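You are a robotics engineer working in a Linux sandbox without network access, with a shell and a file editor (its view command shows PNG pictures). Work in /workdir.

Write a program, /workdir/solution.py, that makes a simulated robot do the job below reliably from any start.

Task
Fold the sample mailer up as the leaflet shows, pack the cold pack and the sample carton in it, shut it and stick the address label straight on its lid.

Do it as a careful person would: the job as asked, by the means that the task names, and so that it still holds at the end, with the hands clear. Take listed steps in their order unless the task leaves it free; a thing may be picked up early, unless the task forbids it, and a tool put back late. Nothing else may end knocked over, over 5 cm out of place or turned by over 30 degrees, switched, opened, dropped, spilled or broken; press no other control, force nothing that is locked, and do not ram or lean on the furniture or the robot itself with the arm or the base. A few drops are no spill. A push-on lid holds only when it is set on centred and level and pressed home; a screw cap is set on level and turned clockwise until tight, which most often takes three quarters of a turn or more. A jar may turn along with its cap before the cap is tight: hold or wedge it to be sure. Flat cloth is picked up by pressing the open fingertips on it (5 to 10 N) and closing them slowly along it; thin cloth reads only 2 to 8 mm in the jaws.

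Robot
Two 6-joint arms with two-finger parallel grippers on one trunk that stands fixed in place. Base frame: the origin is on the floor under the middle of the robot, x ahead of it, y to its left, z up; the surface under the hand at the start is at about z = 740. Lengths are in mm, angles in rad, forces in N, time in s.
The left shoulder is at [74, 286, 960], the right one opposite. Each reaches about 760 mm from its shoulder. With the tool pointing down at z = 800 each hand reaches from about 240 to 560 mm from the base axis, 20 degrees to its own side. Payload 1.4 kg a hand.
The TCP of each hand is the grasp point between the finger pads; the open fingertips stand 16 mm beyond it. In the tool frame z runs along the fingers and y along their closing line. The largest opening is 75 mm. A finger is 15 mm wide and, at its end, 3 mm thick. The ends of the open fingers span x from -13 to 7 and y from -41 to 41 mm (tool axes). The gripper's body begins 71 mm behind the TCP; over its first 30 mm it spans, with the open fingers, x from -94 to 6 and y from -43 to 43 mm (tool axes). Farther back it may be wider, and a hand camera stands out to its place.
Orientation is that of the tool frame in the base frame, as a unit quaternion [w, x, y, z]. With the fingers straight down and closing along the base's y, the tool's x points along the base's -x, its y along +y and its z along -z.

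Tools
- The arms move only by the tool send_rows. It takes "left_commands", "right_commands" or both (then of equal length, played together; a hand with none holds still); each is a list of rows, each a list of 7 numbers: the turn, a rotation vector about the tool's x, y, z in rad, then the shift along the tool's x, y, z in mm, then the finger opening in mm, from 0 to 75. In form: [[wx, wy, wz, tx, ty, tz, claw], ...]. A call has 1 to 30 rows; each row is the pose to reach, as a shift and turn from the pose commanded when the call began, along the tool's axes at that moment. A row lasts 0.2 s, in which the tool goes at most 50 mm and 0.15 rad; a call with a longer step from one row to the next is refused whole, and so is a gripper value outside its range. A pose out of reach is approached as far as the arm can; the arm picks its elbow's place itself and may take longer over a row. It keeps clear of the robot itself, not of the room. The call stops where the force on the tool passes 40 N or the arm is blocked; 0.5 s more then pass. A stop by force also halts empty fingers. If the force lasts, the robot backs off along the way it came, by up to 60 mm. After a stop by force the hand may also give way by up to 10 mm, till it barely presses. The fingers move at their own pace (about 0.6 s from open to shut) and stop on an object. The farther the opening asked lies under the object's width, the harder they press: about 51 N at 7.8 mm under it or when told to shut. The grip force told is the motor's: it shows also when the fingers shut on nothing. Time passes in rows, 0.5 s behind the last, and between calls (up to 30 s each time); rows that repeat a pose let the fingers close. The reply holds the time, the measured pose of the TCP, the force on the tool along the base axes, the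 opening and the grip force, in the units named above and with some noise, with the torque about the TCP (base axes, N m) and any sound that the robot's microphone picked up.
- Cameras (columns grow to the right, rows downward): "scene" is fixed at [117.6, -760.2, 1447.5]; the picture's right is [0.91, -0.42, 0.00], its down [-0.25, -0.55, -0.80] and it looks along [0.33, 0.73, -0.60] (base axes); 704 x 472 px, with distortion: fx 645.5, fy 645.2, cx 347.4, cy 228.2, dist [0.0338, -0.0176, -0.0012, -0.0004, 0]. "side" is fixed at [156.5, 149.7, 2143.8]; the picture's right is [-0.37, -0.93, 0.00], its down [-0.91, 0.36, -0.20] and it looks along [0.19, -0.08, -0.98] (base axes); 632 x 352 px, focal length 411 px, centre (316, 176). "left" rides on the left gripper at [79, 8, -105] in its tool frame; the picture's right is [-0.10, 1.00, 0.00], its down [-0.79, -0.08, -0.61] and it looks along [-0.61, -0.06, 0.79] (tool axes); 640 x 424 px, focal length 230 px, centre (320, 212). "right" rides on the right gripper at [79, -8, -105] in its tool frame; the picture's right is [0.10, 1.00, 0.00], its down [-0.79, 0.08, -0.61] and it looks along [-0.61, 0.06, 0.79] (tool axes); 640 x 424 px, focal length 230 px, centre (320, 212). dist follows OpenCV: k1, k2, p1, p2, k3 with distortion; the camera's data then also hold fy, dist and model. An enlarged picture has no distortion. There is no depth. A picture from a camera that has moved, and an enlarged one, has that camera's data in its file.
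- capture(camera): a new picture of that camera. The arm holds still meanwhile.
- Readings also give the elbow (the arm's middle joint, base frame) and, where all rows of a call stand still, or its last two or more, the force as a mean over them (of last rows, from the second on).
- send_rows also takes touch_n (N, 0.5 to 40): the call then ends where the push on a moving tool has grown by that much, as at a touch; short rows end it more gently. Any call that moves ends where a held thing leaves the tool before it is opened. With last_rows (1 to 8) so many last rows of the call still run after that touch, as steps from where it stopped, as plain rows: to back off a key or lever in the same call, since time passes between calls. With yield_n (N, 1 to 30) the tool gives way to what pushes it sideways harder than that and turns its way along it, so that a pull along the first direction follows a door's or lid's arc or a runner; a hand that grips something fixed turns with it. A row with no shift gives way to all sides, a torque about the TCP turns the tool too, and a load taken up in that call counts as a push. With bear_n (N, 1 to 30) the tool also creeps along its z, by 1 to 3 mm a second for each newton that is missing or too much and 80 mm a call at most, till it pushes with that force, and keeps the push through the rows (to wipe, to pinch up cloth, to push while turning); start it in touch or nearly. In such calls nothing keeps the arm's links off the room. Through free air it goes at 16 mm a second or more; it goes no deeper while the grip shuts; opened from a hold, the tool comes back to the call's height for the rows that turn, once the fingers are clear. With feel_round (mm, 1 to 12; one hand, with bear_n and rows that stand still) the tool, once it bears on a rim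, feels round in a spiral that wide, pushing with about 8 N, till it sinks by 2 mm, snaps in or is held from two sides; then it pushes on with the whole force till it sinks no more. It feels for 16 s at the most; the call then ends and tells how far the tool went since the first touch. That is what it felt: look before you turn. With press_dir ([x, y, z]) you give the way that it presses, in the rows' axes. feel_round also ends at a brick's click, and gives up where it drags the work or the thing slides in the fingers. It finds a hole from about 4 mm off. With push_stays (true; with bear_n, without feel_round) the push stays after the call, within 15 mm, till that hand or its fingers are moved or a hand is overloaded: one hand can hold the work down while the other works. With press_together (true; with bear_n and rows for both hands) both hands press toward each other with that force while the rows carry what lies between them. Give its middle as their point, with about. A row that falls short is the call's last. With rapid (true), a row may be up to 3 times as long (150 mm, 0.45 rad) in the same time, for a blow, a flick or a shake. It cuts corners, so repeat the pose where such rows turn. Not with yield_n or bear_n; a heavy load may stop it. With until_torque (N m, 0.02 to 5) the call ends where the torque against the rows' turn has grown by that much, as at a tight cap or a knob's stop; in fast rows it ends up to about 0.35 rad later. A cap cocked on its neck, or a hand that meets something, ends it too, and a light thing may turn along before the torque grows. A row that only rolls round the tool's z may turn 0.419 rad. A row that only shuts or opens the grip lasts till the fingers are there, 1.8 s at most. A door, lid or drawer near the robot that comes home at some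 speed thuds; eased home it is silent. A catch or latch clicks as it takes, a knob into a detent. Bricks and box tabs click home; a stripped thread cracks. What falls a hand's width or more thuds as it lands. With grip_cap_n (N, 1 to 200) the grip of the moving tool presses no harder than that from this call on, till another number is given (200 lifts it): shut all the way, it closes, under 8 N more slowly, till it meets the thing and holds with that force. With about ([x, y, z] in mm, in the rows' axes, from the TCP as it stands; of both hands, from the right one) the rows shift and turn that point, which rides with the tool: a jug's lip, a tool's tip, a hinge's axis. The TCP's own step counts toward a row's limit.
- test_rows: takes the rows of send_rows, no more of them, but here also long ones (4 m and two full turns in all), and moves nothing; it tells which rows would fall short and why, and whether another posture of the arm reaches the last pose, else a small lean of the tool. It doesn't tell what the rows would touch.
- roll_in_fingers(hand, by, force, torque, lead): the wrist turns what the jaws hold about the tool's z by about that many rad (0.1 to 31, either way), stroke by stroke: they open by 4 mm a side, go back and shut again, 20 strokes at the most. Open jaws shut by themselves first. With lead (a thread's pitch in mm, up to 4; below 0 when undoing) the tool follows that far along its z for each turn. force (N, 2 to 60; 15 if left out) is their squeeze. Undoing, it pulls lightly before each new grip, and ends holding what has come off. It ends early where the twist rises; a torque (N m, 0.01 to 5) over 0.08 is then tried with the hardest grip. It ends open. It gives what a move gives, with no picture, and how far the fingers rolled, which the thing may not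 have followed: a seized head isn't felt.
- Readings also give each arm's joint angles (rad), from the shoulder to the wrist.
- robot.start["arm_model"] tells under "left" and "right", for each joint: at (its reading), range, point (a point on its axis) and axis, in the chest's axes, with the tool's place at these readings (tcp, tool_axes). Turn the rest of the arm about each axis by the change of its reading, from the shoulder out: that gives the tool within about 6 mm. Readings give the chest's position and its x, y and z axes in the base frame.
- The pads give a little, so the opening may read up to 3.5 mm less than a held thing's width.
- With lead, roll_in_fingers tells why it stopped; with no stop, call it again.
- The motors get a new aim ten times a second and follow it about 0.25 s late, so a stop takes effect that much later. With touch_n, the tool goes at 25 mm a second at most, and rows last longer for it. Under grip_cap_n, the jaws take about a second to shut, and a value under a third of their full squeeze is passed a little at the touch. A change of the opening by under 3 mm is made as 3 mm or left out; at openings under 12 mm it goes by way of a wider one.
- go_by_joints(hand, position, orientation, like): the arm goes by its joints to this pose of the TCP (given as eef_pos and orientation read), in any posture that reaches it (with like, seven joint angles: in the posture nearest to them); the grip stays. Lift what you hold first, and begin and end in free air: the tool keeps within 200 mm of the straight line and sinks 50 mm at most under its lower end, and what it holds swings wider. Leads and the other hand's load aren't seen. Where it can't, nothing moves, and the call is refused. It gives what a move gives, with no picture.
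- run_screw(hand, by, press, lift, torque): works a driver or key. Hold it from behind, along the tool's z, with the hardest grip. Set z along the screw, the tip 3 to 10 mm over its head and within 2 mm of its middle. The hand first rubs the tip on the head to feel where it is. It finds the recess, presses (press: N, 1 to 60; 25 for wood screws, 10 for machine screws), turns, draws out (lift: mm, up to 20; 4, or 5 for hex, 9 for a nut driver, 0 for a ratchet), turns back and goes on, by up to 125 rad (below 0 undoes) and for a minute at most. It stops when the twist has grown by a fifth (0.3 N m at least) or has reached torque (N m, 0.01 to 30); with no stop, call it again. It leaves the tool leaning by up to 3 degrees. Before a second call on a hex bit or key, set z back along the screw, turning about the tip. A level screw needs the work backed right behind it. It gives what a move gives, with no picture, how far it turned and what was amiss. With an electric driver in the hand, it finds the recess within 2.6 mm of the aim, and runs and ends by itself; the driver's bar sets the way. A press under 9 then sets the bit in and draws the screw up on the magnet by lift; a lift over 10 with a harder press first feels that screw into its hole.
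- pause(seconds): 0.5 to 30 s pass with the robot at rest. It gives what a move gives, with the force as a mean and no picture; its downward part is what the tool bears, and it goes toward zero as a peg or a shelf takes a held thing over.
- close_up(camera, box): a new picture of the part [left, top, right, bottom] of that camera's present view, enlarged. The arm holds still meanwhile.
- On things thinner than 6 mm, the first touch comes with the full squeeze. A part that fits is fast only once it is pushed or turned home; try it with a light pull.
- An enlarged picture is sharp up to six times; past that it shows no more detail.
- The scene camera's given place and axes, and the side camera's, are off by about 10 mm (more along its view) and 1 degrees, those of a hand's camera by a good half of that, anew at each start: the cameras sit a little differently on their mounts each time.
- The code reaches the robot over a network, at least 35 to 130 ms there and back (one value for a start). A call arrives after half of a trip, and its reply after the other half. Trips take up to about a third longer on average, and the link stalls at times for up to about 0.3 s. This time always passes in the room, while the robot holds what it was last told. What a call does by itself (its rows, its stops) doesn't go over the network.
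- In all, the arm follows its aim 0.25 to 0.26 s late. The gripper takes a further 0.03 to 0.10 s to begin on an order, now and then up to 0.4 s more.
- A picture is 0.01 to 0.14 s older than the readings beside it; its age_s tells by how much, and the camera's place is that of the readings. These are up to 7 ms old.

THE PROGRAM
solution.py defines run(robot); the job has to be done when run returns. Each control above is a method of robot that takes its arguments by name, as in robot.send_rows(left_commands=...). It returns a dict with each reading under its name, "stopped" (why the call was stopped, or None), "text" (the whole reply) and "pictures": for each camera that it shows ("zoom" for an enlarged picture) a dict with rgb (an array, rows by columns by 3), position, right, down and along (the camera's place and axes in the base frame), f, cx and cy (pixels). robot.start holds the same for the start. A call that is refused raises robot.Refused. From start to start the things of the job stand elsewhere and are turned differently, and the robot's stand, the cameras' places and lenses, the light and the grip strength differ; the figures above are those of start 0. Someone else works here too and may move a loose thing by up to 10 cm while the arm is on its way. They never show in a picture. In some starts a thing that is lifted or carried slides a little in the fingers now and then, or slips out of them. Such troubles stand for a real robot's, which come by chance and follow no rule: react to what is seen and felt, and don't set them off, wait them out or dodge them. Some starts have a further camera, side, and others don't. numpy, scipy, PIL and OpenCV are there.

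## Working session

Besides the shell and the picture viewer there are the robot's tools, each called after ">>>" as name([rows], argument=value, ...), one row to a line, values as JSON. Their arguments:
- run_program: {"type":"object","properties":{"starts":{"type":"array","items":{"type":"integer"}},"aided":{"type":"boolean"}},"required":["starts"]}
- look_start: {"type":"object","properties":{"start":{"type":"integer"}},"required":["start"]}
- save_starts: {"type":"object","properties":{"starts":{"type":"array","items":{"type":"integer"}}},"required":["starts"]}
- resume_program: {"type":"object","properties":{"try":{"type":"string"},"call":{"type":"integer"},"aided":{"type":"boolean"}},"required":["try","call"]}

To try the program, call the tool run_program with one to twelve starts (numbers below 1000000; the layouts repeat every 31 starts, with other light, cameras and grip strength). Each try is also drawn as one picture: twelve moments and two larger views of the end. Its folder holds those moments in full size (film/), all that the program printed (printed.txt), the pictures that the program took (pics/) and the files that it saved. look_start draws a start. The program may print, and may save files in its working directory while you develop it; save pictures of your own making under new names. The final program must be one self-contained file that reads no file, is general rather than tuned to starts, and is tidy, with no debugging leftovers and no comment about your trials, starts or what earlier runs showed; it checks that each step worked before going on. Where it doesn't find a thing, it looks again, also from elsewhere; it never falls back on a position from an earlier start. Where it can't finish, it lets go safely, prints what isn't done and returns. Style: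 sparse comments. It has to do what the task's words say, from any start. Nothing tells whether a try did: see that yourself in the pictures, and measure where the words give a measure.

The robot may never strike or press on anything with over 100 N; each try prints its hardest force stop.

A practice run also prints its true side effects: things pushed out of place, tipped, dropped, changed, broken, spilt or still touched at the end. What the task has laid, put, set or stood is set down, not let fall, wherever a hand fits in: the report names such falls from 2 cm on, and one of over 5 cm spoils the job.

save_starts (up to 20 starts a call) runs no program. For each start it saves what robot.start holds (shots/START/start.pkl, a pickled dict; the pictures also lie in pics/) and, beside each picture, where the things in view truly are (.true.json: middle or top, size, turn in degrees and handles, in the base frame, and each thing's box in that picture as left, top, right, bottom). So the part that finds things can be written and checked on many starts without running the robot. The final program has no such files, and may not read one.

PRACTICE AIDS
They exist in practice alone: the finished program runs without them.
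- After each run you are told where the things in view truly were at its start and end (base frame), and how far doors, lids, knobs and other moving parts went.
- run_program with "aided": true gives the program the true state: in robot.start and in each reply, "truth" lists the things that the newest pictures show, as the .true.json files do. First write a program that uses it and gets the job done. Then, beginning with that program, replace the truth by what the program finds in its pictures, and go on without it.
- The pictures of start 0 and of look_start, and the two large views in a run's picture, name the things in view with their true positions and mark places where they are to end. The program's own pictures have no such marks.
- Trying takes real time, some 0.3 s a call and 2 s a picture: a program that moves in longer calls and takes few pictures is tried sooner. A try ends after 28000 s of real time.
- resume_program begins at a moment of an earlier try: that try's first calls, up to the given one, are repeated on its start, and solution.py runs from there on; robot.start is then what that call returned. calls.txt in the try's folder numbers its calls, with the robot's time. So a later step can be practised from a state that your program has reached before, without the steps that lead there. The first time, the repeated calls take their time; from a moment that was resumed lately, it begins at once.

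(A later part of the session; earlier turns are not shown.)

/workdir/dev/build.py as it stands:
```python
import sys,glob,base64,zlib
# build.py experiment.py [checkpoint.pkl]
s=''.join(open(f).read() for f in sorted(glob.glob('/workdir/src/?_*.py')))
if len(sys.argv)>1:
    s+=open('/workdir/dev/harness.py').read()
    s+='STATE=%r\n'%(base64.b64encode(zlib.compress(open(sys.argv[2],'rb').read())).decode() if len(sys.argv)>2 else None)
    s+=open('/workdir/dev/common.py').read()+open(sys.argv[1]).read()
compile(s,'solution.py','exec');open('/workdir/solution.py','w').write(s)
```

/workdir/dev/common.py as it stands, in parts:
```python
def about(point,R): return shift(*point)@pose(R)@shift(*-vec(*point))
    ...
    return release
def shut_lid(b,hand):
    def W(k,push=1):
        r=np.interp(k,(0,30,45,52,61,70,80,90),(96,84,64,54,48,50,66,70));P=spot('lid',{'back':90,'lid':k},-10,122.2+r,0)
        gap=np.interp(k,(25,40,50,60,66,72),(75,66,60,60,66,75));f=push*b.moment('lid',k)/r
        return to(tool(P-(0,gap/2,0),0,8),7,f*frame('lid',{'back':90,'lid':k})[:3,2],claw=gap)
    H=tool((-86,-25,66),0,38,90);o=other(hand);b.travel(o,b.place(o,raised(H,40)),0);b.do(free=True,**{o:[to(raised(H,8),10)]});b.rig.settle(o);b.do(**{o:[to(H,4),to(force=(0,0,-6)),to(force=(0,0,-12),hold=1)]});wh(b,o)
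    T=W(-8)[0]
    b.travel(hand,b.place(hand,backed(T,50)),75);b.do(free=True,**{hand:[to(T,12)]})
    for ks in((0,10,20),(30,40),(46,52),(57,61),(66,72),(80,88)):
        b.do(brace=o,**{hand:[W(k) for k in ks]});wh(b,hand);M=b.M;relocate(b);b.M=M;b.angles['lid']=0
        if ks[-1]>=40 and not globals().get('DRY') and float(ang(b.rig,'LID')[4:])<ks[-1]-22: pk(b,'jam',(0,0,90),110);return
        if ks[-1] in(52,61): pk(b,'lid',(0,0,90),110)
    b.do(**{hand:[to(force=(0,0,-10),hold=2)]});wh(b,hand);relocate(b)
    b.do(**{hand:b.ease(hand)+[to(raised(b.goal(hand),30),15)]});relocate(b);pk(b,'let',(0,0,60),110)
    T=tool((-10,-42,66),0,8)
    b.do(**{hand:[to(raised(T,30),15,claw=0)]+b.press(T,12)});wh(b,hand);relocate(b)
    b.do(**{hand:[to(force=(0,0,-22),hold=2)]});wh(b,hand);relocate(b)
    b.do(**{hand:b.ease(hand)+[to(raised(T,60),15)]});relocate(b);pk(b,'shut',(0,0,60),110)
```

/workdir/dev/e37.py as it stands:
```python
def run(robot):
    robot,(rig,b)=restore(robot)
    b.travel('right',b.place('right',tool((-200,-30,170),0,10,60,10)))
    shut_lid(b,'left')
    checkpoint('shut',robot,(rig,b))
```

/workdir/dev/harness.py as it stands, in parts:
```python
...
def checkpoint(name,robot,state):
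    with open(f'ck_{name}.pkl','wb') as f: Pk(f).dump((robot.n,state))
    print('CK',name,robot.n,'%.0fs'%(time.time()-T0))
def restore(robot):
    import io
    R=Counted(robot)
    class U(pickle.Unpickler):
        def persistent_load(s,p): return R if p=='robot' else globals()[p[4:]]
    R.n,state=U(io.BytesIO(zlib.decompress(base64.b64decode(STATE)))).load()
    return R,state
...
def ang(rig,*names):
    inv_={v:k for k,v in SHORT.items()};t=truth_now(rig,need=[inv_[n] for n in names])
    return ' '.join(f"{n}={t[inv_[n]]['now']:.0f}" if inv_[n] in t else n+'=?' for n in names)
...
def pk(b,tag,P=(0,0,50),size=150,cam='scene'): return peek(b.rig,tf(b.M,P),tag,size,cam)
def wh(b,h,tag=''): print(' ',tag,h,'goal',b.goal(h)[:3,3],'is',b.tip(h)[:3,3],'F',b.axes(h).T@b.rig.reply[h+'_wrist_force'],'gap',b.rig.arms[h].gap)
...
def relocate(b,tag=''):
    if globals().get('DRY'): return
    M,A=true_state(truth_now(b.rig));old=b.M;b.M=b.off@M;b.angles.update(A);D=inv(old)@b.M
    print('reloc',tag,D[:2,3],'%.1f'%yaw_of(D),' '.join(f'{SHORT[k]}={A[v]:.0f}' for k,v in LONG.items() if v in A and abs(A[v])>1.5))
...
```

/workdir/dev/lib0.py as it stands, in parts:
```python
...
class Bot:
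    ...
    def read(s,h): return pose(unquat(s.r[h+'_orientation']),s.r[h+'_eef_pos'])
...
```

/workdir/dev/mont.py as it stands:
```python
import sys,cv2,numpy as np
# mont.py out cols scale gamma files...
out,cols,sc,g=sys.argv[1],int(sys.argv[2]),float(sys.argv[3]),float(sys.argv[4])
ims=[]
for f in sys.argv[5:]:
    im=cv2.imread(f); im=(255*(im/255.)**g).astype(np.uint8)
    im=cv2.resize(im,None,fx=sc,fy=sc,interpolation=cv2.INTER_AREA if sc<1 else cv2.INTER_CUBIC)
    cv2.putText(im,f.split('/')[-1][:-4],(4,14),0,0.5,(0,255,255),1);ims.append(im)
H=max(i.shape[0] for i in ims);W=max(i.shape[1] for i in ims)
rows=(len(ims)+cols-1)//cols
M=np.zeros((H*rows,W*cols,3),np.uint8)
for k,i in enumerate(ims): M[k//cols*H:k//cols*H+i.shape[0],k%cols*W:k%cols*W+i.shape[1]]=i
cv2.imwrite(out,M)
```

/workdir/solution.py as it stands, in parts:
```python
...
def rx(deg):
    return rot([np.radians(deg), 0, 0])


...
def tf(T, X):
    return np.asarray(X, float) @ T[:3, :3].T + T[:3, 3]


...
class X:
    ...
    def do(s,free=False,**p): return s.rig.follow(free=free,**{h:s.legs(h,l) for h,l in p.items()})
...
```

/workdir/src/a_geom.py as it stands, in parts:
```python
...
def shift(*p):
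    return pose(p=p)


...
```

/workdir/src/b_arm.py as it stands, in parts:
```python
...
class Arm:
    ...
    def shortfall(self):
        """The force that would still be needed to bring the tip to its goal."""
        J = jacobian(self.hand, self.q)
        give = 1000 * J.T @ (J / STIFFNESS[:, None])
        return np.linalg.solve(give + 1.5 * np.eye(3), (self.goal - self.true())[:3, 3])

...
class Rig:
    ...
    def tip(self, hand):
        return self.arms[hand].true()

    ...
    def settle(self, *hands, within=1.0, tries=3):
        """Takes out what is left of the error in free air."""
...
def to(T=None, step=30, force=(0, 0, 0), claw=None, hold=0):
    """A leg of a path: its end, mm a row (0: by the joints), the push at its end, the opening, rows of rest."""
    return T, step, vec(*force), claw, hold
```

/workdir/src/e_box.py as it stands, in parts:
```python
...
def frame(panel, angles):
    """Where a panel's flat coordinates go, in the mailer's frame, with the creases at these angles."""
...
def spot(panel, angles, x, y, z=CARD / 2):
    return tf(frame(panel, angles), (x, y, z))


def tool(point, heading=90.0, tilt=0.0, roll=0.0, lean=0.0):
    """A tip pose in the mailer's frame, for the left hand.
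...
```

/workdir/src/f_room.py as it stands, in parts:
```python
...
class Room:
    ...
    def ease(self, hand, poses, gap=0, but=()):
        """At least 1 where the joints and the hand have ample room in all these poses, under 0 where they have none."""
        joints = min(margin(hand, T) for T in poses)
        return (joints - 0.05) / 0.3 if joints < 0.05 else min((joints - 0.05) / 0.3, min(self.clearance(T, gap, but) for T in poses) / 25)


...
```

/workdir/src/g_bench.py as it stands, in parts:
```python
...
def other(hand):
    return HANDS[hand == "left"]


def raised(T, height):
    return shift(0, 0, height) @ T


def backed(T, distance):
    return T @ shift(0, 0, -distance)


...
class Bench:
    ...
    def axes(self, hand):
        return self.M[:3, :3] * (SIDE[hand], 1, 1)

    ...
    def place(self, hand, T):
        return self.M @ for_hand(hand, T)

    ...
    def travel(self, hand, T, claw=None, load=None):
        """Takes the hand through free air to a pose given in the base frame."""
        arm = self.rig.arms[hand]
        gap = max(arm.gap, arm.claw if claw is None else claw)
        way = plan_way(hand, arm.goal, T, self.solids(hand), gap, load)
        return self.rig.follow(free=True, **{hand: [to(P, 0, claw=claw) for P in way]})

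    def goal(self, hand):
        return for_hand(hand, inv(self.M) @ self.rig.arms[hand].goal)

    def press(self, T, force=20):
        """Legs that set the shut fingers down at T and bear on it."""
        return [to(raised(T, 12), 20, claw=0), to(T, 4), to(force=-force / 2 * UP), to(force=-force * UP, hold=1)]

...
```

```bash
cd /workdir && grep -v '^reloc' runs/060_start16/printed.txt | head -36 | cut -c1-130
```

```text
   right goal [-62.   60.8 122. ] is [-59.6  60.9 124.2] F [-1.1 -2.4  0.3] gap 2.0
  LID=0 TK=18 LW=-1 RW=-0 left goal [-62.3  72.3 212.2] is [-65.7  86.6 220. ] F [-1.3  6.7  3.5] gap 74.5
  LID=-1 TK=113 LW=-1 RW=-0 left goal [-52.4  49.  173.2] is [-53.1  42.4 164.2] F [ 1.4 -3.1  2.1] gap 62.8
  LID=-1 TK=135 LW=-1 RW=-0 left goal [-48.   50.  147.8] is [-47.5  45.3 151.5] F [ 0.3 -2.7  2.6] gap 41.3
  LID=2 TK=160 LW=-1 RW=0 left goal [-48.   55.8 137.7] is [-47.3  51.7 150.5] F [-2.1 -4.8  6.3] gap 13.7
  LID=-1 TK=134 LW=-1 RW=0 left goal [-48.   50.  147.8] is [-43.9  42.3 151.5] F [-1.4  1.   0.5] gap 37.8
  LID=-1 TK=108 LW=-1 RW=0 left goal [-52.1  48.5 171.7] is [-49.5  48.3 173.3] F [-0.5  3.3  0.3] gap 60.1
  LID=-1 TK=88 LW=-1 RW=0 left goal [-57.7  58.8 194.8] is [-57.6  60.6 195.4] F [-1.4  1.4  0.5] gap 74.9
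  LID=-1 TK=88 LW=-1 RW=0 left goal [-105.6   46.8  218.9] is [-107.    49.6  220.2] F [ 1.  -1.9 -0.7] gap 74.9
  LID=-1 TK=88 LW=36 RW=0 left goal [-124.    72.3  116.3] is [-124.6   73.9  115.6] F [-2.6  3.5 -1.3] gap 74.9
  LID=-1 TK=88 LW=111 RW=0 left goal [-75.2  49.  116.3] is [-68.9  46.1 119.2] F [-0.7 -2.   0.4] gap 62.0
  LID=-1 TK=88 LW=140 RW=0 left goal [-45.4  50.  116.3] is [-45.8  51.1 119.4] F [-0.3 -3.1  0.2] gap 37.8
  LID=-1 TK=82 LW=172 RW=1 left goal [-35.3  55.8 116.3] is [-41.4  58.6 119.1] F [-5.1 -2.4  1.9] gap 6.6
  LID=0 TK=80 LW=172 RW=29 right goal [-124.    72.3  116.4] is [-131.3   81.9  118.4] F [-1.8  3.2  0. ] gap 74.9
  LID=0 TK=80 LW=172 RW=102 right goal [-75.2  49.  116.4] is [-78.6  48.7 113. ] F [-2.7 -3.3  0. ] gap 61.6
  LID=0 TK=80 LW=172 RW=140 right goal [-45.4  50.  116.4] is [-49.7  52.1 112.9] F [-2.6 -2.8  1.1] gap 37.8
  LID=-0 TK=80 LW=172 RW=172 right goal [-35.3  55.8 116.4] is [-46.1  56.5 113.1] F [-8.6 -3.8  3.2] gap 6.6
  LID=-0 TK=80 LW=172 RW=142 right goal [-45.4  50.  116.4] is [-47.3  51.  115.1] F [ 0.2  1.6 -2.3] gap 37.4
  LID=-0 TK=80 LW=172 RW=110 right goal [-73.4  48.5 116.4] is [-72.4  48.5 116.5] F [ 0.5  1.9 -1.3] gap 60.8
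  LID=-0 TK=80 LW=172 RW=93 right goal [-102.    58.8  116.4] is [-100.4   58.2  117.4] F [ 1.1  1.6 -0.5] gap 74.9
  LID=-0 TK=80 LW=172 RW=93 right goal [-152.2   46.3  135.2] is [-151.2   50.   138.8] F [ 0.9  1.8 -0.4] gap 74.9
  LID=-0 TK=80 LW=135 RW=93 left goal [-45.4  50.  116.4] is [-46.   48.1 116.4] F [ 1.5 -2.6  0.5] gap 37.4
  LID=-0 TK=80 LW=104 RW=93 left goal [-73.4  48.5 116.4] is [-73.6  49.2 115.8] F [-1.   2.3 -0.9] gap 60.5
  LID=-0 TK=80 LW=104 RW=93 left goal [-102.    58.8  116.4] is [-101.6   60.2  115.7] F [-0.7  1.9 -0.7] gap 74.5
  LID=-0 TK=80 LW=104 RW=93 left goal [-152.2   46.3  135.2] is [-154.3   47.1  135.7] F [ 2.  -1.4  0.4] gap 74.5
CK flaps 376 131s
   right goal [-86. -25.  66.] is [-86.4 -25.   63.2] F [-1.3  0.6 14.6] gap 0.0
   left goal [-10.   -7.3 147.7] is [-11.3   4.1 151.4] F [0.9 3.9 2.3] gap 74.9
   left goal [-10.  -18.4 119.6] is [-10.9   1.  131.2] F [-1.   2.5  5.1] gap 66.7
jam ([392.0, 91.0, 741.0], -89.0, 0) FW=90 BW=91 LT=90 LI=90 RO=90 RT=94 RI=86 LID=17 LW=103 RW=93 TK=89
CK shut 387 153s
```

```bash
cd /workdir && python3 - <<'E'
s=open('/workdir/dev/common.py').read()
i=s.index('def shut_lid')
s=s[:i]+'''def shut_lid(b,hand):
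    def W(k,r,gap,f):
        A={'back':90,'lid':k};P=spot('lid',A,-22,122.2+r,0)
        return to(tool(P-(0,gap/2,0),0,14),7,f*frame('lid',A)[:3,2],claw=gap)
    H=tool((-86,-25,66),0,45,90);o=other(hand);b.travel(o,b.place(o,raised(H,40)),0);b.do(free=True,**{o:[to(raised(H,8),10)]});b.rig.settle(o);b.do(**{o:[to(H,4),to(force=(0,0,-6)),to(force=(0,0,-12),hold=1)]});wh(b,o)
    T=W(-8,100,75,0)[0]
    b.travel(hand,b.place(hand,backed(T,50)),75);b.do(free=True,**{hand:[to(T,12)]});extra=0
    for ks in([(0,100,75,1),(10,100,75,2.5),(20,100,75,2.5)],[(30,100,75,2.5),(40,100,75,2.5)],[(52,98,75,2.5)],[(54,75,75,3),(55,54,75,4)],[(56,53,60,4),(61,48,60,5)],[(66,49,66,5),(72,52,75,5)],[(80,66,75,5),(88,70,75,5)]):
        b.do(brace=o,**{hand:[W(*k[:3],k[3]+extra) for k in ks]});wh(b,hand,'x %.1f'%extra);M=b.M;relocate(b);b.M=M;b.angles['lid']=0
        extra=np.clip(extra+0.8*frame('lid',{'back':90,'lid':ks[-1][0]})[:3,2]@b.axes(hand).T@b.rig.arms[hand].shortfall(),-2,5)
        if ks[-1][0]>=40 and not globals().get('DRY') and float(ang(b.rig,'LID')[4:])<ks[-1][0]-25: pk(b,'jam',(0,0,90),110);return
        if ks[-1][0] in(55,61): pk(b,'lid',(0,0,90),110)
    b.do(**{hand:[to(force=(0,0,-10),hold=2)]});wh(b,hand);relocate(b)
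    b.do(**{hand:b.ease(hand)+[to(raised(b.goal(hand),30),15)]});relocate(b);pk(b,'let',(0,0,60),110)
    b.do(**{o:b.ease(o)+[to(raised(backed(H,60),40),15)]})
    T=tool((-10,-42,66),0,8)
    b.do(**{hand:[to(raised(T,40),15,claw=0)]+b.press(T,12)});wh(b,hand);relocate(b)
    b.do(**{hand:[to(force=(0,0,-22),hold=2)]});wh(b,hand);relocate(b)
    b.do(**{hand:b.ease(hand)+[to(raised(T,60),15)]});relocate(b);pk(b,'shut',(0,0,60),110)
'''
open('/workdir/dev/common.py','w').write(s)
open('/workdir/dev/e37.py','w').write('''def run(robot):
    robot,(rig,b)=restore(robot)
    shut_lid(b,'left')
    checkpoint('shut',robot,(rig,b))
''')
E
python3 dev/build.py dev/e37.py runs/060_start16/ck_flaps.pkl && python3 dev/dry.py
```

```text
dry run done; rows 120
```

>>> resume_program(try="060_start16", call=376, aided=true)

```text
start 16: the program ran to its end; ended at 627 s after 57 calls; force stops 0; side effects: parcel flap is still touched; picture: runs/061_start16/film.png
truly, at the start (base frame, mm): sample mailer middle [441.0, 112.0, 741.0], turned -89.0 degrees; cold pack middle [543.0, 429.0, 749.0], turned 109.0 degrees; sample mailer inside top [445.0, 112.0, 743.0], turned -89.0 degrees; sample carton middle [361.0, 412.0, 749.0], turned 177.0 degrees; address label middle [485.0, -301.0, 816.0], turned -54.0 degrees; sample mailer right front ear middle [355.0, -1.0, 741.0], turned to -0.0 degrees (shut 90.0, open 0.0); sample mailer left front ear middle [349.0, 221.0, 741.0], turned to -0.0 degrees (shut 90.0, open 0.0); sample mailer left inner wall middle [437.0, 301.0, 741.0], turned to 0.0 degrees (shut 90.0, open 0.0); sample mailer left wall top middle [437.0, 267.0, 741.0], turned to 0.0 degrees (shut 90.0, open 0.0); sample mailer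 left outer wall middle [438.0, 232.0, 741.0], turned to -0.0 degrees (shut 90.0, open 0.0); sample mailer front wall middle [351.0, 110.0, 741.0], turned to 0.0 degrees (shut 90.0, open 0.0); sample mailer right wall top middle [445.0, -43.0, 741.0], turned to 0.0 degrees (shut 90.0, open 0.0); sample mailer right outer wall middle [444.0, -8.0, 741.0], turned to -0.0 degrees (shut 90.0, open 0.0); sample mailer right inner wall middle [446.0, -77.0, 741.0], turned to 0.0 degrees (shut 90.0, open 0.0); sample mailer left back ear middle [528.0, 225.0, 741.0], turned to 0.0 degrees (shut 90.0, open 0.0); sample mailer right back ear middle [533.0, 3.0, 741.0], turned to 0.0 degrees (shut 90.0, open 0.0)
truly, at the end (base frame, mm): sample mailer middle [393.0, 90.0, 741.0], turned -88.0 degrees; cold pack middle [395.0, 55.0, 752.0], turned -176.0 degrees; sample mailer inside top [397.0, 90.0, 743.0], turned -88.0 degrees; sample carton middle [397.0, 119.0, 752.0], turned -177.0 degrees; address label middle [485.0, -301.0, 816.0], turned -54.0 degrees; sample mailer tuck flap middle [331.0, 87.0, 855.0], turned to 61.1 degrees (shut 90.0, open 0.0); sample mailer lid middle [403.0, 90.0, 836.0], turned to 55.1 degrees (shut 90.0, open 0.0); sample mailer left lid wing middle [387.0, 161.0, 818.0], turned to 103.1 degrees (shut 90.0, open 0.0); sample mailer right lid wing middle [393.0, 14.0, 817.0], turned to 93.1 degrees (shut 90.0, open 0.0); sample mailer left wall top middle [390.0, 175.0, 805.0], turned to 89.6 degrees (shut 90.0, open 0.0); sample mailer front wall middle [335.0, 87.0, 773.0], turned to 90.9 degrees (shut 90.0, open 0.0); sample mailer right wall top middle [397.0, 5.0, 804.0], turned to 93.6 degrees (shut 90.0, open 0.0); sample mailer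 left inner wall middle [390.0, 171.0, 774.0], turned to 89.8 degrees (shut 90.0, open 0.0); sample mailer left outer wall middle [390.0, 178.0, 773.0], turned to 89.6 degrees (shut 90.0, open 0.0); sample mailer right outer wall middle [397.0, 1.0, 773.0], turned to 89.6 degrees (shut 90.0, open 0.0); sample mailer right inner wall middle [396.0, 8.0, 773.0], turned to 85.7 degrees (shut 90.0, open 0.0)
truly, parts that move: sample mailer right front ear turns from 90 (shut) to 0 (open) degrees: -0 at the start, -0 to -0 on the way, -0 at the end; sample mailer left front ear turns from 90 (shut) to 0 (open) degrees: -0 at the start, -0 to -0 on the way, -0 at the end; sample mailer left inner wall turns from 90 (shut) to 0 (open) degrees: 0 at the start, 0 to 89.8 on the way, 89.8 at the end; sample mailer left wall top turns from 90 (shut) to 0 (open) degrees: 0 at the start, 0 to 89.7 on the way, 89.6 at the end; sample mailer left outer wall turns from 90 (shut) to 0 (open) degrees: -0 at the start, -0 to 89.6 on the way, 89.6 at the end; sample mailer front wall turns from 90 (shut) to 0 (open) degrees: 0 at the start, 0 to 91.2 on the way, 90.9 at the end; sample mailer right wall top turns from 90 (shut) to 0 (open) degrees: 0 at the start, 0 to 93.7 on the way, 93.6 at the end; sample mailer right outer wall turns from 90 (shut) to 0 (open) degrees: -0 at the start, -0 to 90.4 on the way, 89.6 at the end
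   right goal [-86. -25.  66.] is [-86.6 -24.3  63. ] F [-0.3 -0.7 15.5] gap 0.0
  x 0.0 left goal [-22.  -11.4 159. ] is [-24.6 -10.2 158.1] F [0.9 4.6 0.3] gap 74.9
reloc  [-0.1  0.1] -0.1 FW=90 BW=91 LID=17 TK=80 LT=90 LI=90 LW=103 RO=90 RT=94 RI=86 RW=93
  x 0.1 left goal [-22.  -41.7 142. ] is [-24.1 -41.6 141.8] F [1.3 3.6 1.8] gap 74.9
reloc  [-0.1  0.1] -0.1 FW=90 BW=91 LID=38 TK=80 LT=90 LI=90 LW=103 RO=90 RT=94 RI=86 RW=93
  x 0.1 left goal [-22.  -54.9 125.9] is [-25.1 -57.2 124.1] F [1.5 2.4 2.1] gap 74.9
reloc  [-0.1  0.1] -0.1 FW=90 BW=91 LID=52 TK=80 LT=90 LI=90 LW=103 RO=90 RT=94 RI=86 RW=93
  x -0.2 left goal [-22.  -22.   96.6] is [-22.8 -40.3  92.1] F [-1.6 -2.2  2.4] gap 74.5
reloc  [-0.1  0. ] 0.0 FW=90 LID=68 TK=80 LO=90 LT=90 LI=90 LW=103 RO=90 RT=94 RI=86 RW=93
lid ([392.0, 91.0, 741.0], -89.0, 0) FW=90 LO=90 LT=90 LI=90 RO=90 RT=94 RI=86 LID=68 LW=103 RW=93 TK=80
  x -1.6 left goal [-22.  -12.3  89. ] is [-23.5 -32.1  83.4] F [ 0.7 -0.9  4.2] gap 59.7
reloc  [-0.1  0. ] 0.0 FW=90 LID=75 TK=80 LO=90 LT=90 LI=90 LW=103 RO=90 RT=94 RI=86 RW=93
lid ([392.0, 91.0, 741.0], -89.0, 0) FW=90 LO=90 LT=90 LI=90 RO=90 RT=94 RI=86 LID=75 LW=103 RW=93 TK=80
  x -2.0 left goal [-22.  -27.5  81.9] is [-23.  -31.4  80.9] F [1.6 1.3 2.2] gap 74.9
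reloc  [-0.1  0. ] 0.0 FW=90 LID=72 TK=80 LO=90 LT=90 LI=90 LW=103 RO=90 RT=94 RI=86 RW=93
  x -2.0 left goal [-22.  -48.4  68.3] is [-21.4 -33.9  70.8] F [-0.1  0.6  4.8] gap 74.9
reloc  [-0.1  0. ] 0.0 FW=90 LID=81 TK=75 LO=90 LT=90 LI=90 LW=103 RO=90 RT=94 RI=86 RW=93
   left goal [-22.  -48.4  68.3] is [-22.  -34.8  66.1] F [-0.2  0.2 10.2] gap 74.9
reloc  [-0.1  0. ] 0.0 FW=91 LID=85 TK=65 LO=90 LT=90 LI=90 LW=103 RO=90 RT=94 RI=86 RW=93
reloc  [0. 0.] 0.0 FW=91 LID=58 TK=72 LO=90 LT=90 LI=90 LW=103 RO=90 RT=94 RI=86 RW=93
let ([392.0, 91.0, 741.0], -89.0, 0) FW=91 LO=90 LT=90 LI=90 RO=90 RT=94 RI=86 LID=58 LW=103 RW=93 TK=72
   left goal [-10. -42.  66.] is [-12.8 -45.4  67.7] F [-0.1 -0.9 16.9] gap 0.0
reloc  [1.3 1.1] 0.9 FW=91 BW=91 LID=87 TK=47 LBE=90 LO=90 LT=90 LI=90 LW=103 RT=94 RW=93
   left goal [-12.  -42.9  66. ] is [-16.  -48.   65.2] F [ 1.3 -1.3 27. ] gap 0.0
reloc  [0. 0.] 0.0 FW=91 BW=91 LID=87 TK=33 LBE=90 LO=90 LT=90 LI=90 LW=103 RT=94 RW=93
reloc  [0.1 0.1] 0.1 FW=91 LID=55 TK=61 LO=90 LT=90 LI=90 LW=103 RO=90 RT=94 RI=86 RW=93
shut ([393.0, 90.0, 741.0], -88.0, 0) FW=91 LO=90 LT=90 LI=90 RO=90 RT=94 RI=86 LID=55 LW=103 RW=93 TK=61
CK shut 433 198s
```

```bash
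cd /workdir && python3 - <<'E'
s=open('/workdir/dev/common.py').read()
i=s.index('def shut_lid')
s=s[:i]+'''def shut_lid(b,hand):
    A=lambda k,t=0:{'back':90,'lid':k,'tuck':t};N=lambda k:frame('lid',A(k))[:3,2]
    def W(k,r,gap,f,lean=0):
        T=tool(spot('lid',A(k),-22,122.2+r,0),0,14,0,lean)
        return to(T@shift(0,-gap/2,0),7,f*N(k),claw=gap)
    def V(k,t,f,more=0):
        d=spot('lid',A(k),-22,197,0)-spot('tuck',A(k,t),-22,271,0)
        return W(k,75,np.linalg.norm(d)+more,f,np.degrees(np.arctan2(d[2],d[1])))
    def st(tag=''): wh(b,hand,tag+ang(b.rig,'LID','TK'))
    H=tool((-86,-25,66),0,45,90);o=other(hand);b.travel(o,b.place(o,raised(H,40)),0);b.do(free=True,**{o:[to(raised(H,8),10)]});b.rig.settle(o);b.do(**{o:[to(H,4),to(force=(0,0,-6)),to(force=(0,0,-12),hold=1)]});wh(b,o)
    T=W(-8,100,75,0)[0]
    b.travel(hand,b.place(hand,backed(T,50)),75);b.do(free=True,**{hand:[to(T,12)]})
    b.do(brace=o,**{hand:[W(0,100,75,1)]+[W(k,100,75,2.5) for k in range(10,71,10)]});st()
    b.do(brace=o,**{hand:[W(55,100,75,1),W(35,100,75,0)]});st('rest')
    T=V(44,80,0,16)
    b.do(free=True,**{hand:[to(backed(T[0],25),12,claw=T[3]),T]});st('over')
    b.do(brace=o,**{hand:[V(48,80,1.5,6),V(50,95,2),V(52,108,2.5),V(54,120,3)]+[to(force=3*N(54),hold=1)]});st('pinch');pk(b,'lid',(0,0,90),110)
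    b.do(brace=o,**{hand:[V(62,120,3),V(70,120,3.3),to(force=3.3*N(70),hold=1)]});st('in');pk(b,'lid',(0,0,90),110)
    b.do(brace=o,**{hand:[W(73,75,55,3.5,20),W(76,75,75,4,8)]});st('open')
    b.do(brace=o,**{hand:[W(83,75,75,5,4),W(90,75,75,6,0),to(force=(0,0,-10),hold=2)]});st('down')
    b.do(**{hand:b.ease(hand)+[to(raised(b.goal(hand),30),15)]});st('let');pk(b,'let',(0,0,60),110)
    b.do(**{o:b.ease(o)+[to(raised(backed(H,60),40),15)]})
    T=tool((-22,-42,66),0,14)
    b.do(**{hand:[to(raised(T,40),15,claw=0)]+b.press(T,12)});st()
    b.do(**{hand:[to(force=(0,0,-22),hold=2)]});st()
    b.do(**{hand:b.ease(hand)+[to(raised(T,60),15)]});relocate(b);pk(b,'shut',(0,0,60),110)
'''
open('/workdir/dev/common.py','w').write(s)
E
python3 dev/build.py dev/e37.py runs/060_start16/ck_flaps.pkl && python3 dev/dry.py
```

```text
dry run done; rows 154
```

>>> resume_program(try="060_start16", call=376, aided=true)

```text
start 16: the program ran to its end; ended at 631 s after 37 calls; force stops 0; side effects: parcel flap is still touched; picture: runs/062_start16/film.png
truly, at the start (base frame, mm): sample mailer middle [441.0, 112.0, 741.0], turned -89.0 degrees; cold pack middle [543.0, 429.0, 749.0], turned 109.0 degrees; sample mailer inside top [445.0, 112.0, 743.0], turned -89.0 degrees; sample carton middle [361.0, 412.0, 749.0], turned 177.0 degrees; address label middle [485.0, -301.0, 816.0], turned -54.0 degrees; sample mailer right front ear middle [355.0, -1.0, 741.0], turned to -0.0 degrees (shut 90.0, open 0.0); sample mailer left front ear middle [349.0, 221.0, 741.0], turned to -0.0 degrees (shut 90.0, open 0.0); sample mailer left inner wall middle [437.0, 301.0, 741.0], turned to 0.0 degrees (shut 90.0, open 0.0); sample mailer left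 wall top middle [437.0, 267.0, 741.0], turned to 0.0 degrees (shut 90.0, open 0.0); sample mailer left outer wall middle [438.0, 232.0, 741.0], turned to -0.0 degrees (shut 90.0, open 0.0); sample mailer front wall middle [351.0, 110.0, 741.0], turned to 0.0 degrees (shut 90.0, open 0.0); sample mailer right wall top middle [445.0, -43.0, 741.0], turned to 0.0 degrees (shut 90.0, open 0.0); sample mailer right outer wall middle [444.0, -8.0, 741.0], turned to -0.0 degrees (shut 90.0, open 0.0); sample mailer right inner wall middle [446.0, -77.0, 741.0], turned to 0.0 degrees (shut 90.0, open 0.0); sample mailer left back ear middle [528.0, 225.0, 741.0], turned to 0.0 degrees (shut 90.0, open 0.0); sample mailer right back ear middle [533.0, 3.0, 741.0], turned to 0.0 degrees (shut 90.0, open 0.0)
truly, at the end (base frame, mm): sample mailer middle [390.0, 93.0, 741.0], turned -87.0 degrees; cold pack middle [392.0, 59.0, 752.0], turned -175.0 degrees; sample carton middle [394.0, 122.0, 752.0], turned -176.0 degrees; address label middle [485.0, -301.0, 816.0], turned -54.0 degrees; sample mailer tuck flap middle [328.0, 90.0, 856.0], turned to 60.6 degrees (shut 90.0, open 0.0); sample mailer lid middle [400.0, 93.0, 836.0], turned to 55.1 degrees (shut 90.0, open 0.0); sample mailer left lid wing middle [383.0, 164.0, 818.0], turned to 103.1 degrees (shut 90.0, open 0.0); sample mailer right lid wing middle [390.0, 17.0, 817.0], turned to 93.2 degrees (shut 90.0, open 0.0); sample mailer left wall top middle [386.0, 178.0, 805.0], turned to 89.6 degrees (shut 90.0, open 0.0); sample mailer front wall middle [332.0, 90.0, 773.0], turned to 90.9 degrees (shut 90.0, open 0.0); sample mailer right wall top middle [395.0, 8.0, 804.0], turned to 93.6 degrees (shut 90.0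, open 0.0); sample mailer left inner wall middle [386.0, 174.0, 774.0], turned to 89.8 degrees (shut 90.0, open 0.0); sample mailer left outer wall middle [386.0, 181.0, 773.0], turned to 89.6 degrees (shut 90.0, open 0.0); sample mailer right outer wall middle [395.0, 4.0, 773.0], turned to 89.6 degrees (shut 90.0, open 0.0); sample mailer right inner wall middle [394.0, 11.0, 773.0], turned to 85.7 degrees (shut 90.0, open 0.0); sample mailer left back ear middle [418.0, 179.0, 771.0], turned to 89.5 degrees (shut 90.0, open 0.0)
truly, parts that move: sample mailer right front ear turns from 90 (shut) to 0 (open) degrees: -0 at the start, -0 to -0 on the way, -0 at the end; sample mailer left front ear turns from 90 (shut) to 0 (open) degrees: -0 at the start, -0 to 89.5 on the way, 89.5 at the end; sample mailer left inner wall turns from 90 (shut) to 0 (open) degrees: 0 at the start, 0 to 89.8 on the way, 89.8 at the end; sample mailer left wall top turns from 90 (shut) to 0 (open) degrees: 0 at the start, 0 to 89.6 on the way, 89.6 at the end; sample mailer left outer wall turns from 90 (shut) to 0 (open) degrees: -0 at the start, -0 to 89.6 on the way, 89.6 at the end; sample mailer front wall turns from 90 (shut) to 0 (open) degrees: 0 at the start, 0 to 91.2 on the way, 90.9 at the end; sample mailer right wall top turns from 90 (shut) to 0 (open) degrees: 0 at the start, 0 to 93.7 on the way, 93.6 at the end; sample mailer right outer wall turns from 90 (shut) to 0 (open) degrees: -0 at the start, -0 to 90.4 on the way, 89.6 at the end
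   right goal [-86. -25.  66.] is [-86.6 -24.3  63. ] F [-0.3 -0.7 15.5] gap 0.0
  LID=70 TK=80 left goal [-22. -72. 100.] is [-24.7 -71.9  98.8] F [0.2 0.8 1.7] gap 74.9
  restLID=36 TK=80 left goal [-22.  -34.8 147.2] is [-21.7 -36.6 147.9] F [-0.4 -0.9 -0.7] gap 74.5
  overLID=40 TK=80 left goal [-23.5 -28.9 125.4] is [-23.3 -25.7 125.7] F [-0.1  0.1  1.2] gap 74.5
  pinchLID=64 TK=93 left goal [-20.6 -19.8 104.1] is [-25.8 -36.9  95.5] F [1.8 1.7 0.6] gap 39.8
lid ([392.0, 91.0, 741.0], -88.0, 0) FW=90 LFE=90 LBE=90 LO=90 LT=90 LI=90 RO=90 RT=94 RI=86 LID=64 LW=103 RW=93 TK=93
  inLID=80 TK=83 left goal [-19.4 -27.6  81. ] is [-25.8 -43.9  69.9] F [ 0.6 -0.3  2.8] gap 39.8
lid ([392.0, 91.0, 741.0], -89.0, 0) FW=91 LFE=90 LBE=90 LO=90 LT=90 LI=90 RO=90 RT=94 RI=86 LID=80 LW=103 RW=93 TK=83
  openLID=78 TK=83 left goal [-20.7 -50.6  78.9] is [-26.5 -52.2  74.8] F [-1.1  0.   1.9] gap 74.9
  downLID=86 TK=57 left goal [-22.  -53.5  65.9] is [-27.8 -55.6  68.3] F [-1.5 -4.  11.8] gap 74.9
  letLID=63 TK=70 left goal [-22.  -53.5  95.9] is [-21.3 -49.9  99. ] F [ 0.   0.4 -0.9] gap 74.9
let ([392.0, 91.0, 741.0], -89.0, 0) FW=91 LFE=90 LBE=90 LO=90 LT=90 LI=90 RO=90 RT=94 RI=86 LID=63 LW=103 RW=93 TK=70
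  LID=87 TK=44 left goal [-22. -42.  66.] is [-20.2 -48.5  68.6] F [ 0.1 -1.2 18.7] gap 0.0
  LID=87 TK=33 left goal [-22. -42.  66.] is [-22.  -50.5  64.1] F [ 0.6 -1.7 26.1] gap 0.0
reloc  [-2.1 -1.8] 1.6 FW=91 BW=91 LID=55 TK=61 LFE=90 LBE=90 LO=90 LT=90 LI=90 LW=103 RO=90 RT=94 RI=86 RW=93
shut ([390.0, 93.0, 741.0], -87.0, 0) FW=91 LFE=90 LBE=90 LO=90 LT=90 LI=90 RO=90 RT=94 RI=86 LID=55 LW=103 RW=93 TK=61
CK shut 413 75s
```

```bash
cd /workdir && python3 dev/mont.py /tmp/m.png 2 0.75 0.8 runs/062_start16/v0[01]*.jpg
```

```text
(no output)
```

View /tmp/m.png

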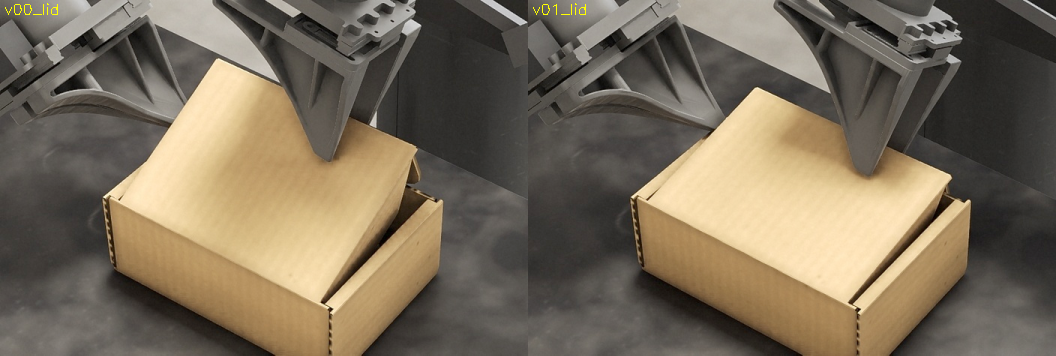

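```bash
cd /workdir && python3 - <<'E'
s=open('/workdir/dev/common.py').read()
i=s.index("    T=V(44,80,0,16)");j=s.index("    b.do(brace=o,**{hand:[W(83")
s=s[:i]+'''    T=V(42,80,0,16)
    b.do(free=True,**{hand:[to(backed(T[0],25),12,claw=T[3]),T]});b.rig.settle(hand);st('over')
    b.do(brace=o,**{hand:[V(48,80,.6,10)]});st('on')
    E=np.zeros(3)
    def go(*legs,**o_):
        nonlocal E
        b.do(brace=o,**o_,**{hand:[(T,s_,f+E,c,h) for T,s_,f,c,h in legs]});st(str(E))
        E=np.clip(E+0.7*b.axes(hand).T@b.rig.arms[hand].shortfall(),-3,3)
    go(V(49,95,.7),V(50,110,.8),V(51,122,.8),V(51,122,.8,-5)[:4]+(3,),options={'grip_cap_n':10})
    go(V(57,122,1.2,-5));pk(b,'lid',(0,0,90),110)
    go(V(64,122,1.7,-5))
    go(V(71,122,2.1,-5));pk(b,'lid',(0,0,90),110)
    go(W(74,75,55,2.5,22),W(77,75,75,3,8),options={'grip_cap_n':200})
'''+s[j:]
open('/workdir/dev/common.py','w').write(s)
E
python3 dev/build.py dev/e37.py runs/060_start16/ck_flaps.pkl && python3 dev/dry.py
```

```text
dry run done; rows 155
```

>>> resume_program(try="060_start16", call=376, aided=true)

```text
start 16: the program ran to its end; ended at 634 s after 43 calls; force stops 0; side effects: none; picture: runs/063_start16/film.png
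truly, at the start (base frame, mm): sample mailer middle [441.0, 112.0, 741.0], turned -89.0 degrees; cold pack middle [543.0, 429.0, 749.0], turned 109.0 degrees; sample mailer inside top [445.0, 112.0, 743.0], turned -89.0 degrees; sample carton middle [361.0, 412.0, 749.0], turned 177.0 degrees; address label middle [485.0, -301.0, 816.0], turned -54.0 degrees; sample mailer right front ear middle [355.0, -1.0, 741.0], turned to -0.0 degrees (shut 90.0, open 0.0); sample mailer left front ear middle [349.0, 221.0, 741.0], turned to -0.0 degrees (shut 90.0, open 0.0); sample mailer left inner wall middle [437.0, 301.0, 741.0], turned to 0.0 degrees (shut 90.0, open 0.0); sample mailer left wall top middle [437.0, 267.0, 741.0], turned to 0.0 degrees (shut 90.0, open 0.0); sample mailer left outer wall middle [438.0, 232.0, 741.0], turned to -0.0 degrees (shut 90.0, open 0.0); sample mailer front wall middle [351.0, 110.0, 741.0], turned to 0.0 degrees (shut 90.0, open 0.0); sample mailer right wall top middle [445.0, -43.0, 741.0], turned to 0.0 degrees (shut 90.0, open 0.0); sample mailer right outer wall middle [444.0, -8.0, 741.0], turned to -0.0 degrees (shut 90.0, open 0.0); sample mailer right inner wall middle [446.0, -77.0, 741.0], turned to 0.0 degrees (shut 90.0, open 0.0); sample mailer left back ear middle [528.0, 225.0, 741.0], turned to 0.0 degrees (shut 90.0, open 0.0); sample mailer right back ear middle [533.0, 3.0, 741.0], turned to 0.0 degrees (shut 90.0, open 0.0)
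truly, at the end (base frame, mm): sample mailer middle [389.0, 94.0, 741.0], turned -86.0 degrees; cold pack middle [391.0, 60.0, 752.0], turned -175.0 degrees; sample carton middle [392.0, 123.0, 752.0], turned -176.0 degrees; address label middle [485.0, -301.0, 816.0], turned -54.0 degrees; sample mailer tuck flap middle [325.0, 90.0, 854.0], turned to 59.8 degrees (shut 90.0, open 0.0); sample mailer lid middle [398.0, 95.0, 836.0], turned to 55.7 degrees (shut 90.0, open 0.0); sample mailer left lid wing middle [381.0, 165.0, 817.0], turned to 103.1 degrees (shut 90.0, open 0.0); sample mailer right lid wing middle [390.0, 18.0, 817.0], turned to 93.2 degrees (shut 90.0, open 0.0); sample mailer left wall top middle [383.0, 179.0, 805.0], turned to 89.6 degrees (shut 90.0, open 0.0); sample mailer right wall top middle [394.0, 9.0, 804.0], turned to 93.6 degrees (shut 90.0, open 0.0); sample mailer front wall middle [330.0, 90.0, 773.0], turned to 90.9 degrees (shut 90.0, open 0.0); sample mailer left inner wall middle [384.0, 175.0, 774.0], turned to 89.8 degrees (shut 90.0, open 0.0); sample mailer left outer wall middle [383.0, 182.0, 773.0], turned to 89.6 degrees (shut 90.0, open 0.0); sample mailer right outer wall middle [394.0, 6.0, 773.0], turned to 89.6 degrees (shut 90.0, open 0.0); sample mailer right inner wall middle [394.0, 13.0, 773.0], turned to 85.7 degrees (shut 90.0, open 0.0); sample mailer left back ear middle [415.0, 181.0, 771.0], turned to 89.5 degrees (shut 90.0, open 0.0)
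truly, parts that move: sample mailer right front ear turns from 90 (shut) to 0 (open) degrees: -0 at the start, -0 to -0 on the way, -0 at the end; sample mailer left front ear turns from 90 (shut) to 0 (open) degrees: -0 at the start, -0 to 89.5 on the way, 89.5 at the end; sample mailer left inner wall turns from 90 (shut) to 0 (open) degrees: 0 at the start, 0 to 89.8 on the way, 89.8 at the end; sample mailer left wall top turns from 90 (shut) to 0 (open) degrees: 0 at the start, 0 to 89.6 on the way, 89.6 at the end; sample mailer left outer wall turns from 90 (shut) to 0 (open) degrees: -0 at the start, -0 to 89.6 on the way, 89.6 at the end; sample mailer front wall turns from 90 (shut) to 0 (open) degrees: 0 at the start, 0 to 91.2 on the way, 90.9 at the end; sample mailer right wall top turns from 90 (shut) to 0 (open) degrees: 0 at the start, 0 to 93.7 on the way, 93.6 at the end; sample mailer right outer wall turns from 90 (shut) to 0 (open) degrees: -0 at the start, -0 to 90.4 on the way, 89.6 at the end
   right goal [-86. -25.  66.] is [-86.5 -25.9  62.8] F [-0.3  1.6 12.8] gap 0.0
  LID=70 TK=80 left goal [-22. -72. 100.] is [-23.6 -73.1  98.4] F [-0.  -0.2  2.4] gap 74.5
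  restLID=36 TK=80 left goal [-22.  -34.8 147.2] is [-19.3 -36.7 148.8] F [-0.1 -2.5 -1.1] gap 74.5
  overLID=40 TK=80 left goal [-23.8 -26.7 128.4] is [-23.4 -28.1 129. ] F [ 1.6  3.1 -0.2] gap 74.9
  onLID=46 TK=80 left goal [-22.8 -29.9 118.9] is [-23.6 -32.7 119.5] F [0.9 2.2 0.7] gap 68.6
  [0. 0. 0.]LID=57 TK=115 left goal [-21.  -14.7 108.7] is [-23.8 -26.1 106.3] F [ 0.1 -1.5  1.8] gap 33.5
  [ 0.1  1.  -0.3]LID=64 TK=115 left goal [-20.6 -18.9 100.8] is [-25.  -30.3  95.8] F [ 0.6 -0.   1.9] gap 33.5
lid ([392.0, 91.0, 741.0], -89.0, 0) FW=90 LFE=90 LBE=90 LO=90 LT=90 LI=90 RO=90 RT=94 RI=86 LID=64 LW=103 RW=93 TK=115
  [ 0.3  1.9 -0.2]LID=71 TK=115 left goal [-20.1 -22.7  91.1] is [-25.1 -33.7  84.2] F [ 0.1 -1.5  1.5] gap 33.5
  [0.4 2.7 0.1]LID=78 TK=115 left goal [-19.7 -25.3  81. ] is [-24.6 -34.9  75. ] F [-0.6 -3.2  3.8] gap 33.5
lid ([392.0, 91.0, 741.0], -89.0, 0) FW=90 LFE=90 LBE=90 LO=90 LT=90 LI=90 RO=90 RT=94 RI=86 LID=78 LW=103 RW=93 TK=115
  [0.7 3.  0.2]LID=48 TK=101 left goal [-20.7 -50.9  77.7] is [-13.8 -18.7  93.4] F [-1.5 -1.   4.2] gap 74.9
  downLID=84 TK=67 left goal [-22.  -53.5  65.9] is [-17.3 -38.2  66.9] F [-0.7 -0.8  6.8] gap 74.9
  letLID=61 TK=70 left goal [-22.  -53.5  95.9] is [-18.4 -47.3 100.3] F [0.8 0.6 0.4] gap 74.9
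let ([392.0, 91.0, 741.0], -89.0, 0) FW=91 LFE=90 LBE=90 LO=90 LT=90 LI=90 RO=90 RT=94 RI=86 LID=61 LW=103 RW=93 TK=70
  LID=87 TK=44 left goal [-22. -42.  66.] is [-21.2 -51.   68.5] F [-0.4 -1.8 17.3] gap 0.0
  LID=87 TK=32 left goal [-22. -42.  66.] is [-22.5 -53.   64. ] F [ 1.5 -1.4 25.2] gap 0.0
reloc  [-3.1 -3.1] 2.4 FW=91 BW=91 LID=56 TK=60 LFE=90 LBE=90 LO=90 LT=90 LI=90 LW=103 RO=90 RT=94 RI=86 RW=93
shut ([389.0, 94.0, 741.0], -86.0, 0) FW=91 LFE=90 LBE=90 LO=90 LT=90 LI=90 RO=90 RT=94 RI=86 LID=56 LW=103 RW=93 TK=60
CK shut 419 84s
```

```bash
cd /workdir && python3 - <<'E'
s=open('/workdir/dev/common.py').read()
i=s.index("    E=np.zeros(3)\n    def go");j=s.index("    b.do(**{hand:b.ease(hand)+[to(raised(b.goal(hand),30),15)]});st('let')")
s=s[:i]+'''    b.do(brace=o,options={'grip_cap_n':10},**{hand:[V(48,95,.3),V(48,110,.3),V(48,122,.3),V(48,122,.3,-5)[:4]+(3,)]});st('pinch')
    def touch():
        _,y,z=tf(b.tip(hand),(0,b.rig.arms[hand].gap/2,0));return np.degrees(np.arctan2(59-y,z-65.5)),np.hypot(59-y,z-65.5)
    k,r=touch();print(k,r);G=b.tip(hand)
    b.do(brace=o,**{hand:[to(about((0,59,64.5),rx(a-k))@G,6,4*(a-40)/r*N(a)) for a in np.linspace(k,70,4)]});st('in');pk(b,'lid',(0,0,90),110)
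    k,r=touch();print(k,r);lean=np.degrees(np.arcsin(b.tip(hand)[2,1]));gap=b.rig.arms[hand].gap
    b.do(brace=o,options={'grip_cap_n':200},**{hand:[W(k,r,gap+8,2.2,lean-8),W(k+1,r,52,2.6,12),W(k+3,r,70,3,4)]});st('open')
    b.do(brace=o,**{hand:[W(83,r,75,5,2),W(90,r,75,6,0),to(force=(0,0,-10),hold=2)]});st('down')
'''+s[j:]
open('/workdir/dev/common.py','w').write(s)
E
python3 dev/build.py dev/e37.py runs/060_start16/ck_flaps.pkl && python3 dev/dry.py
```

```text
dry run done; rows 159
```

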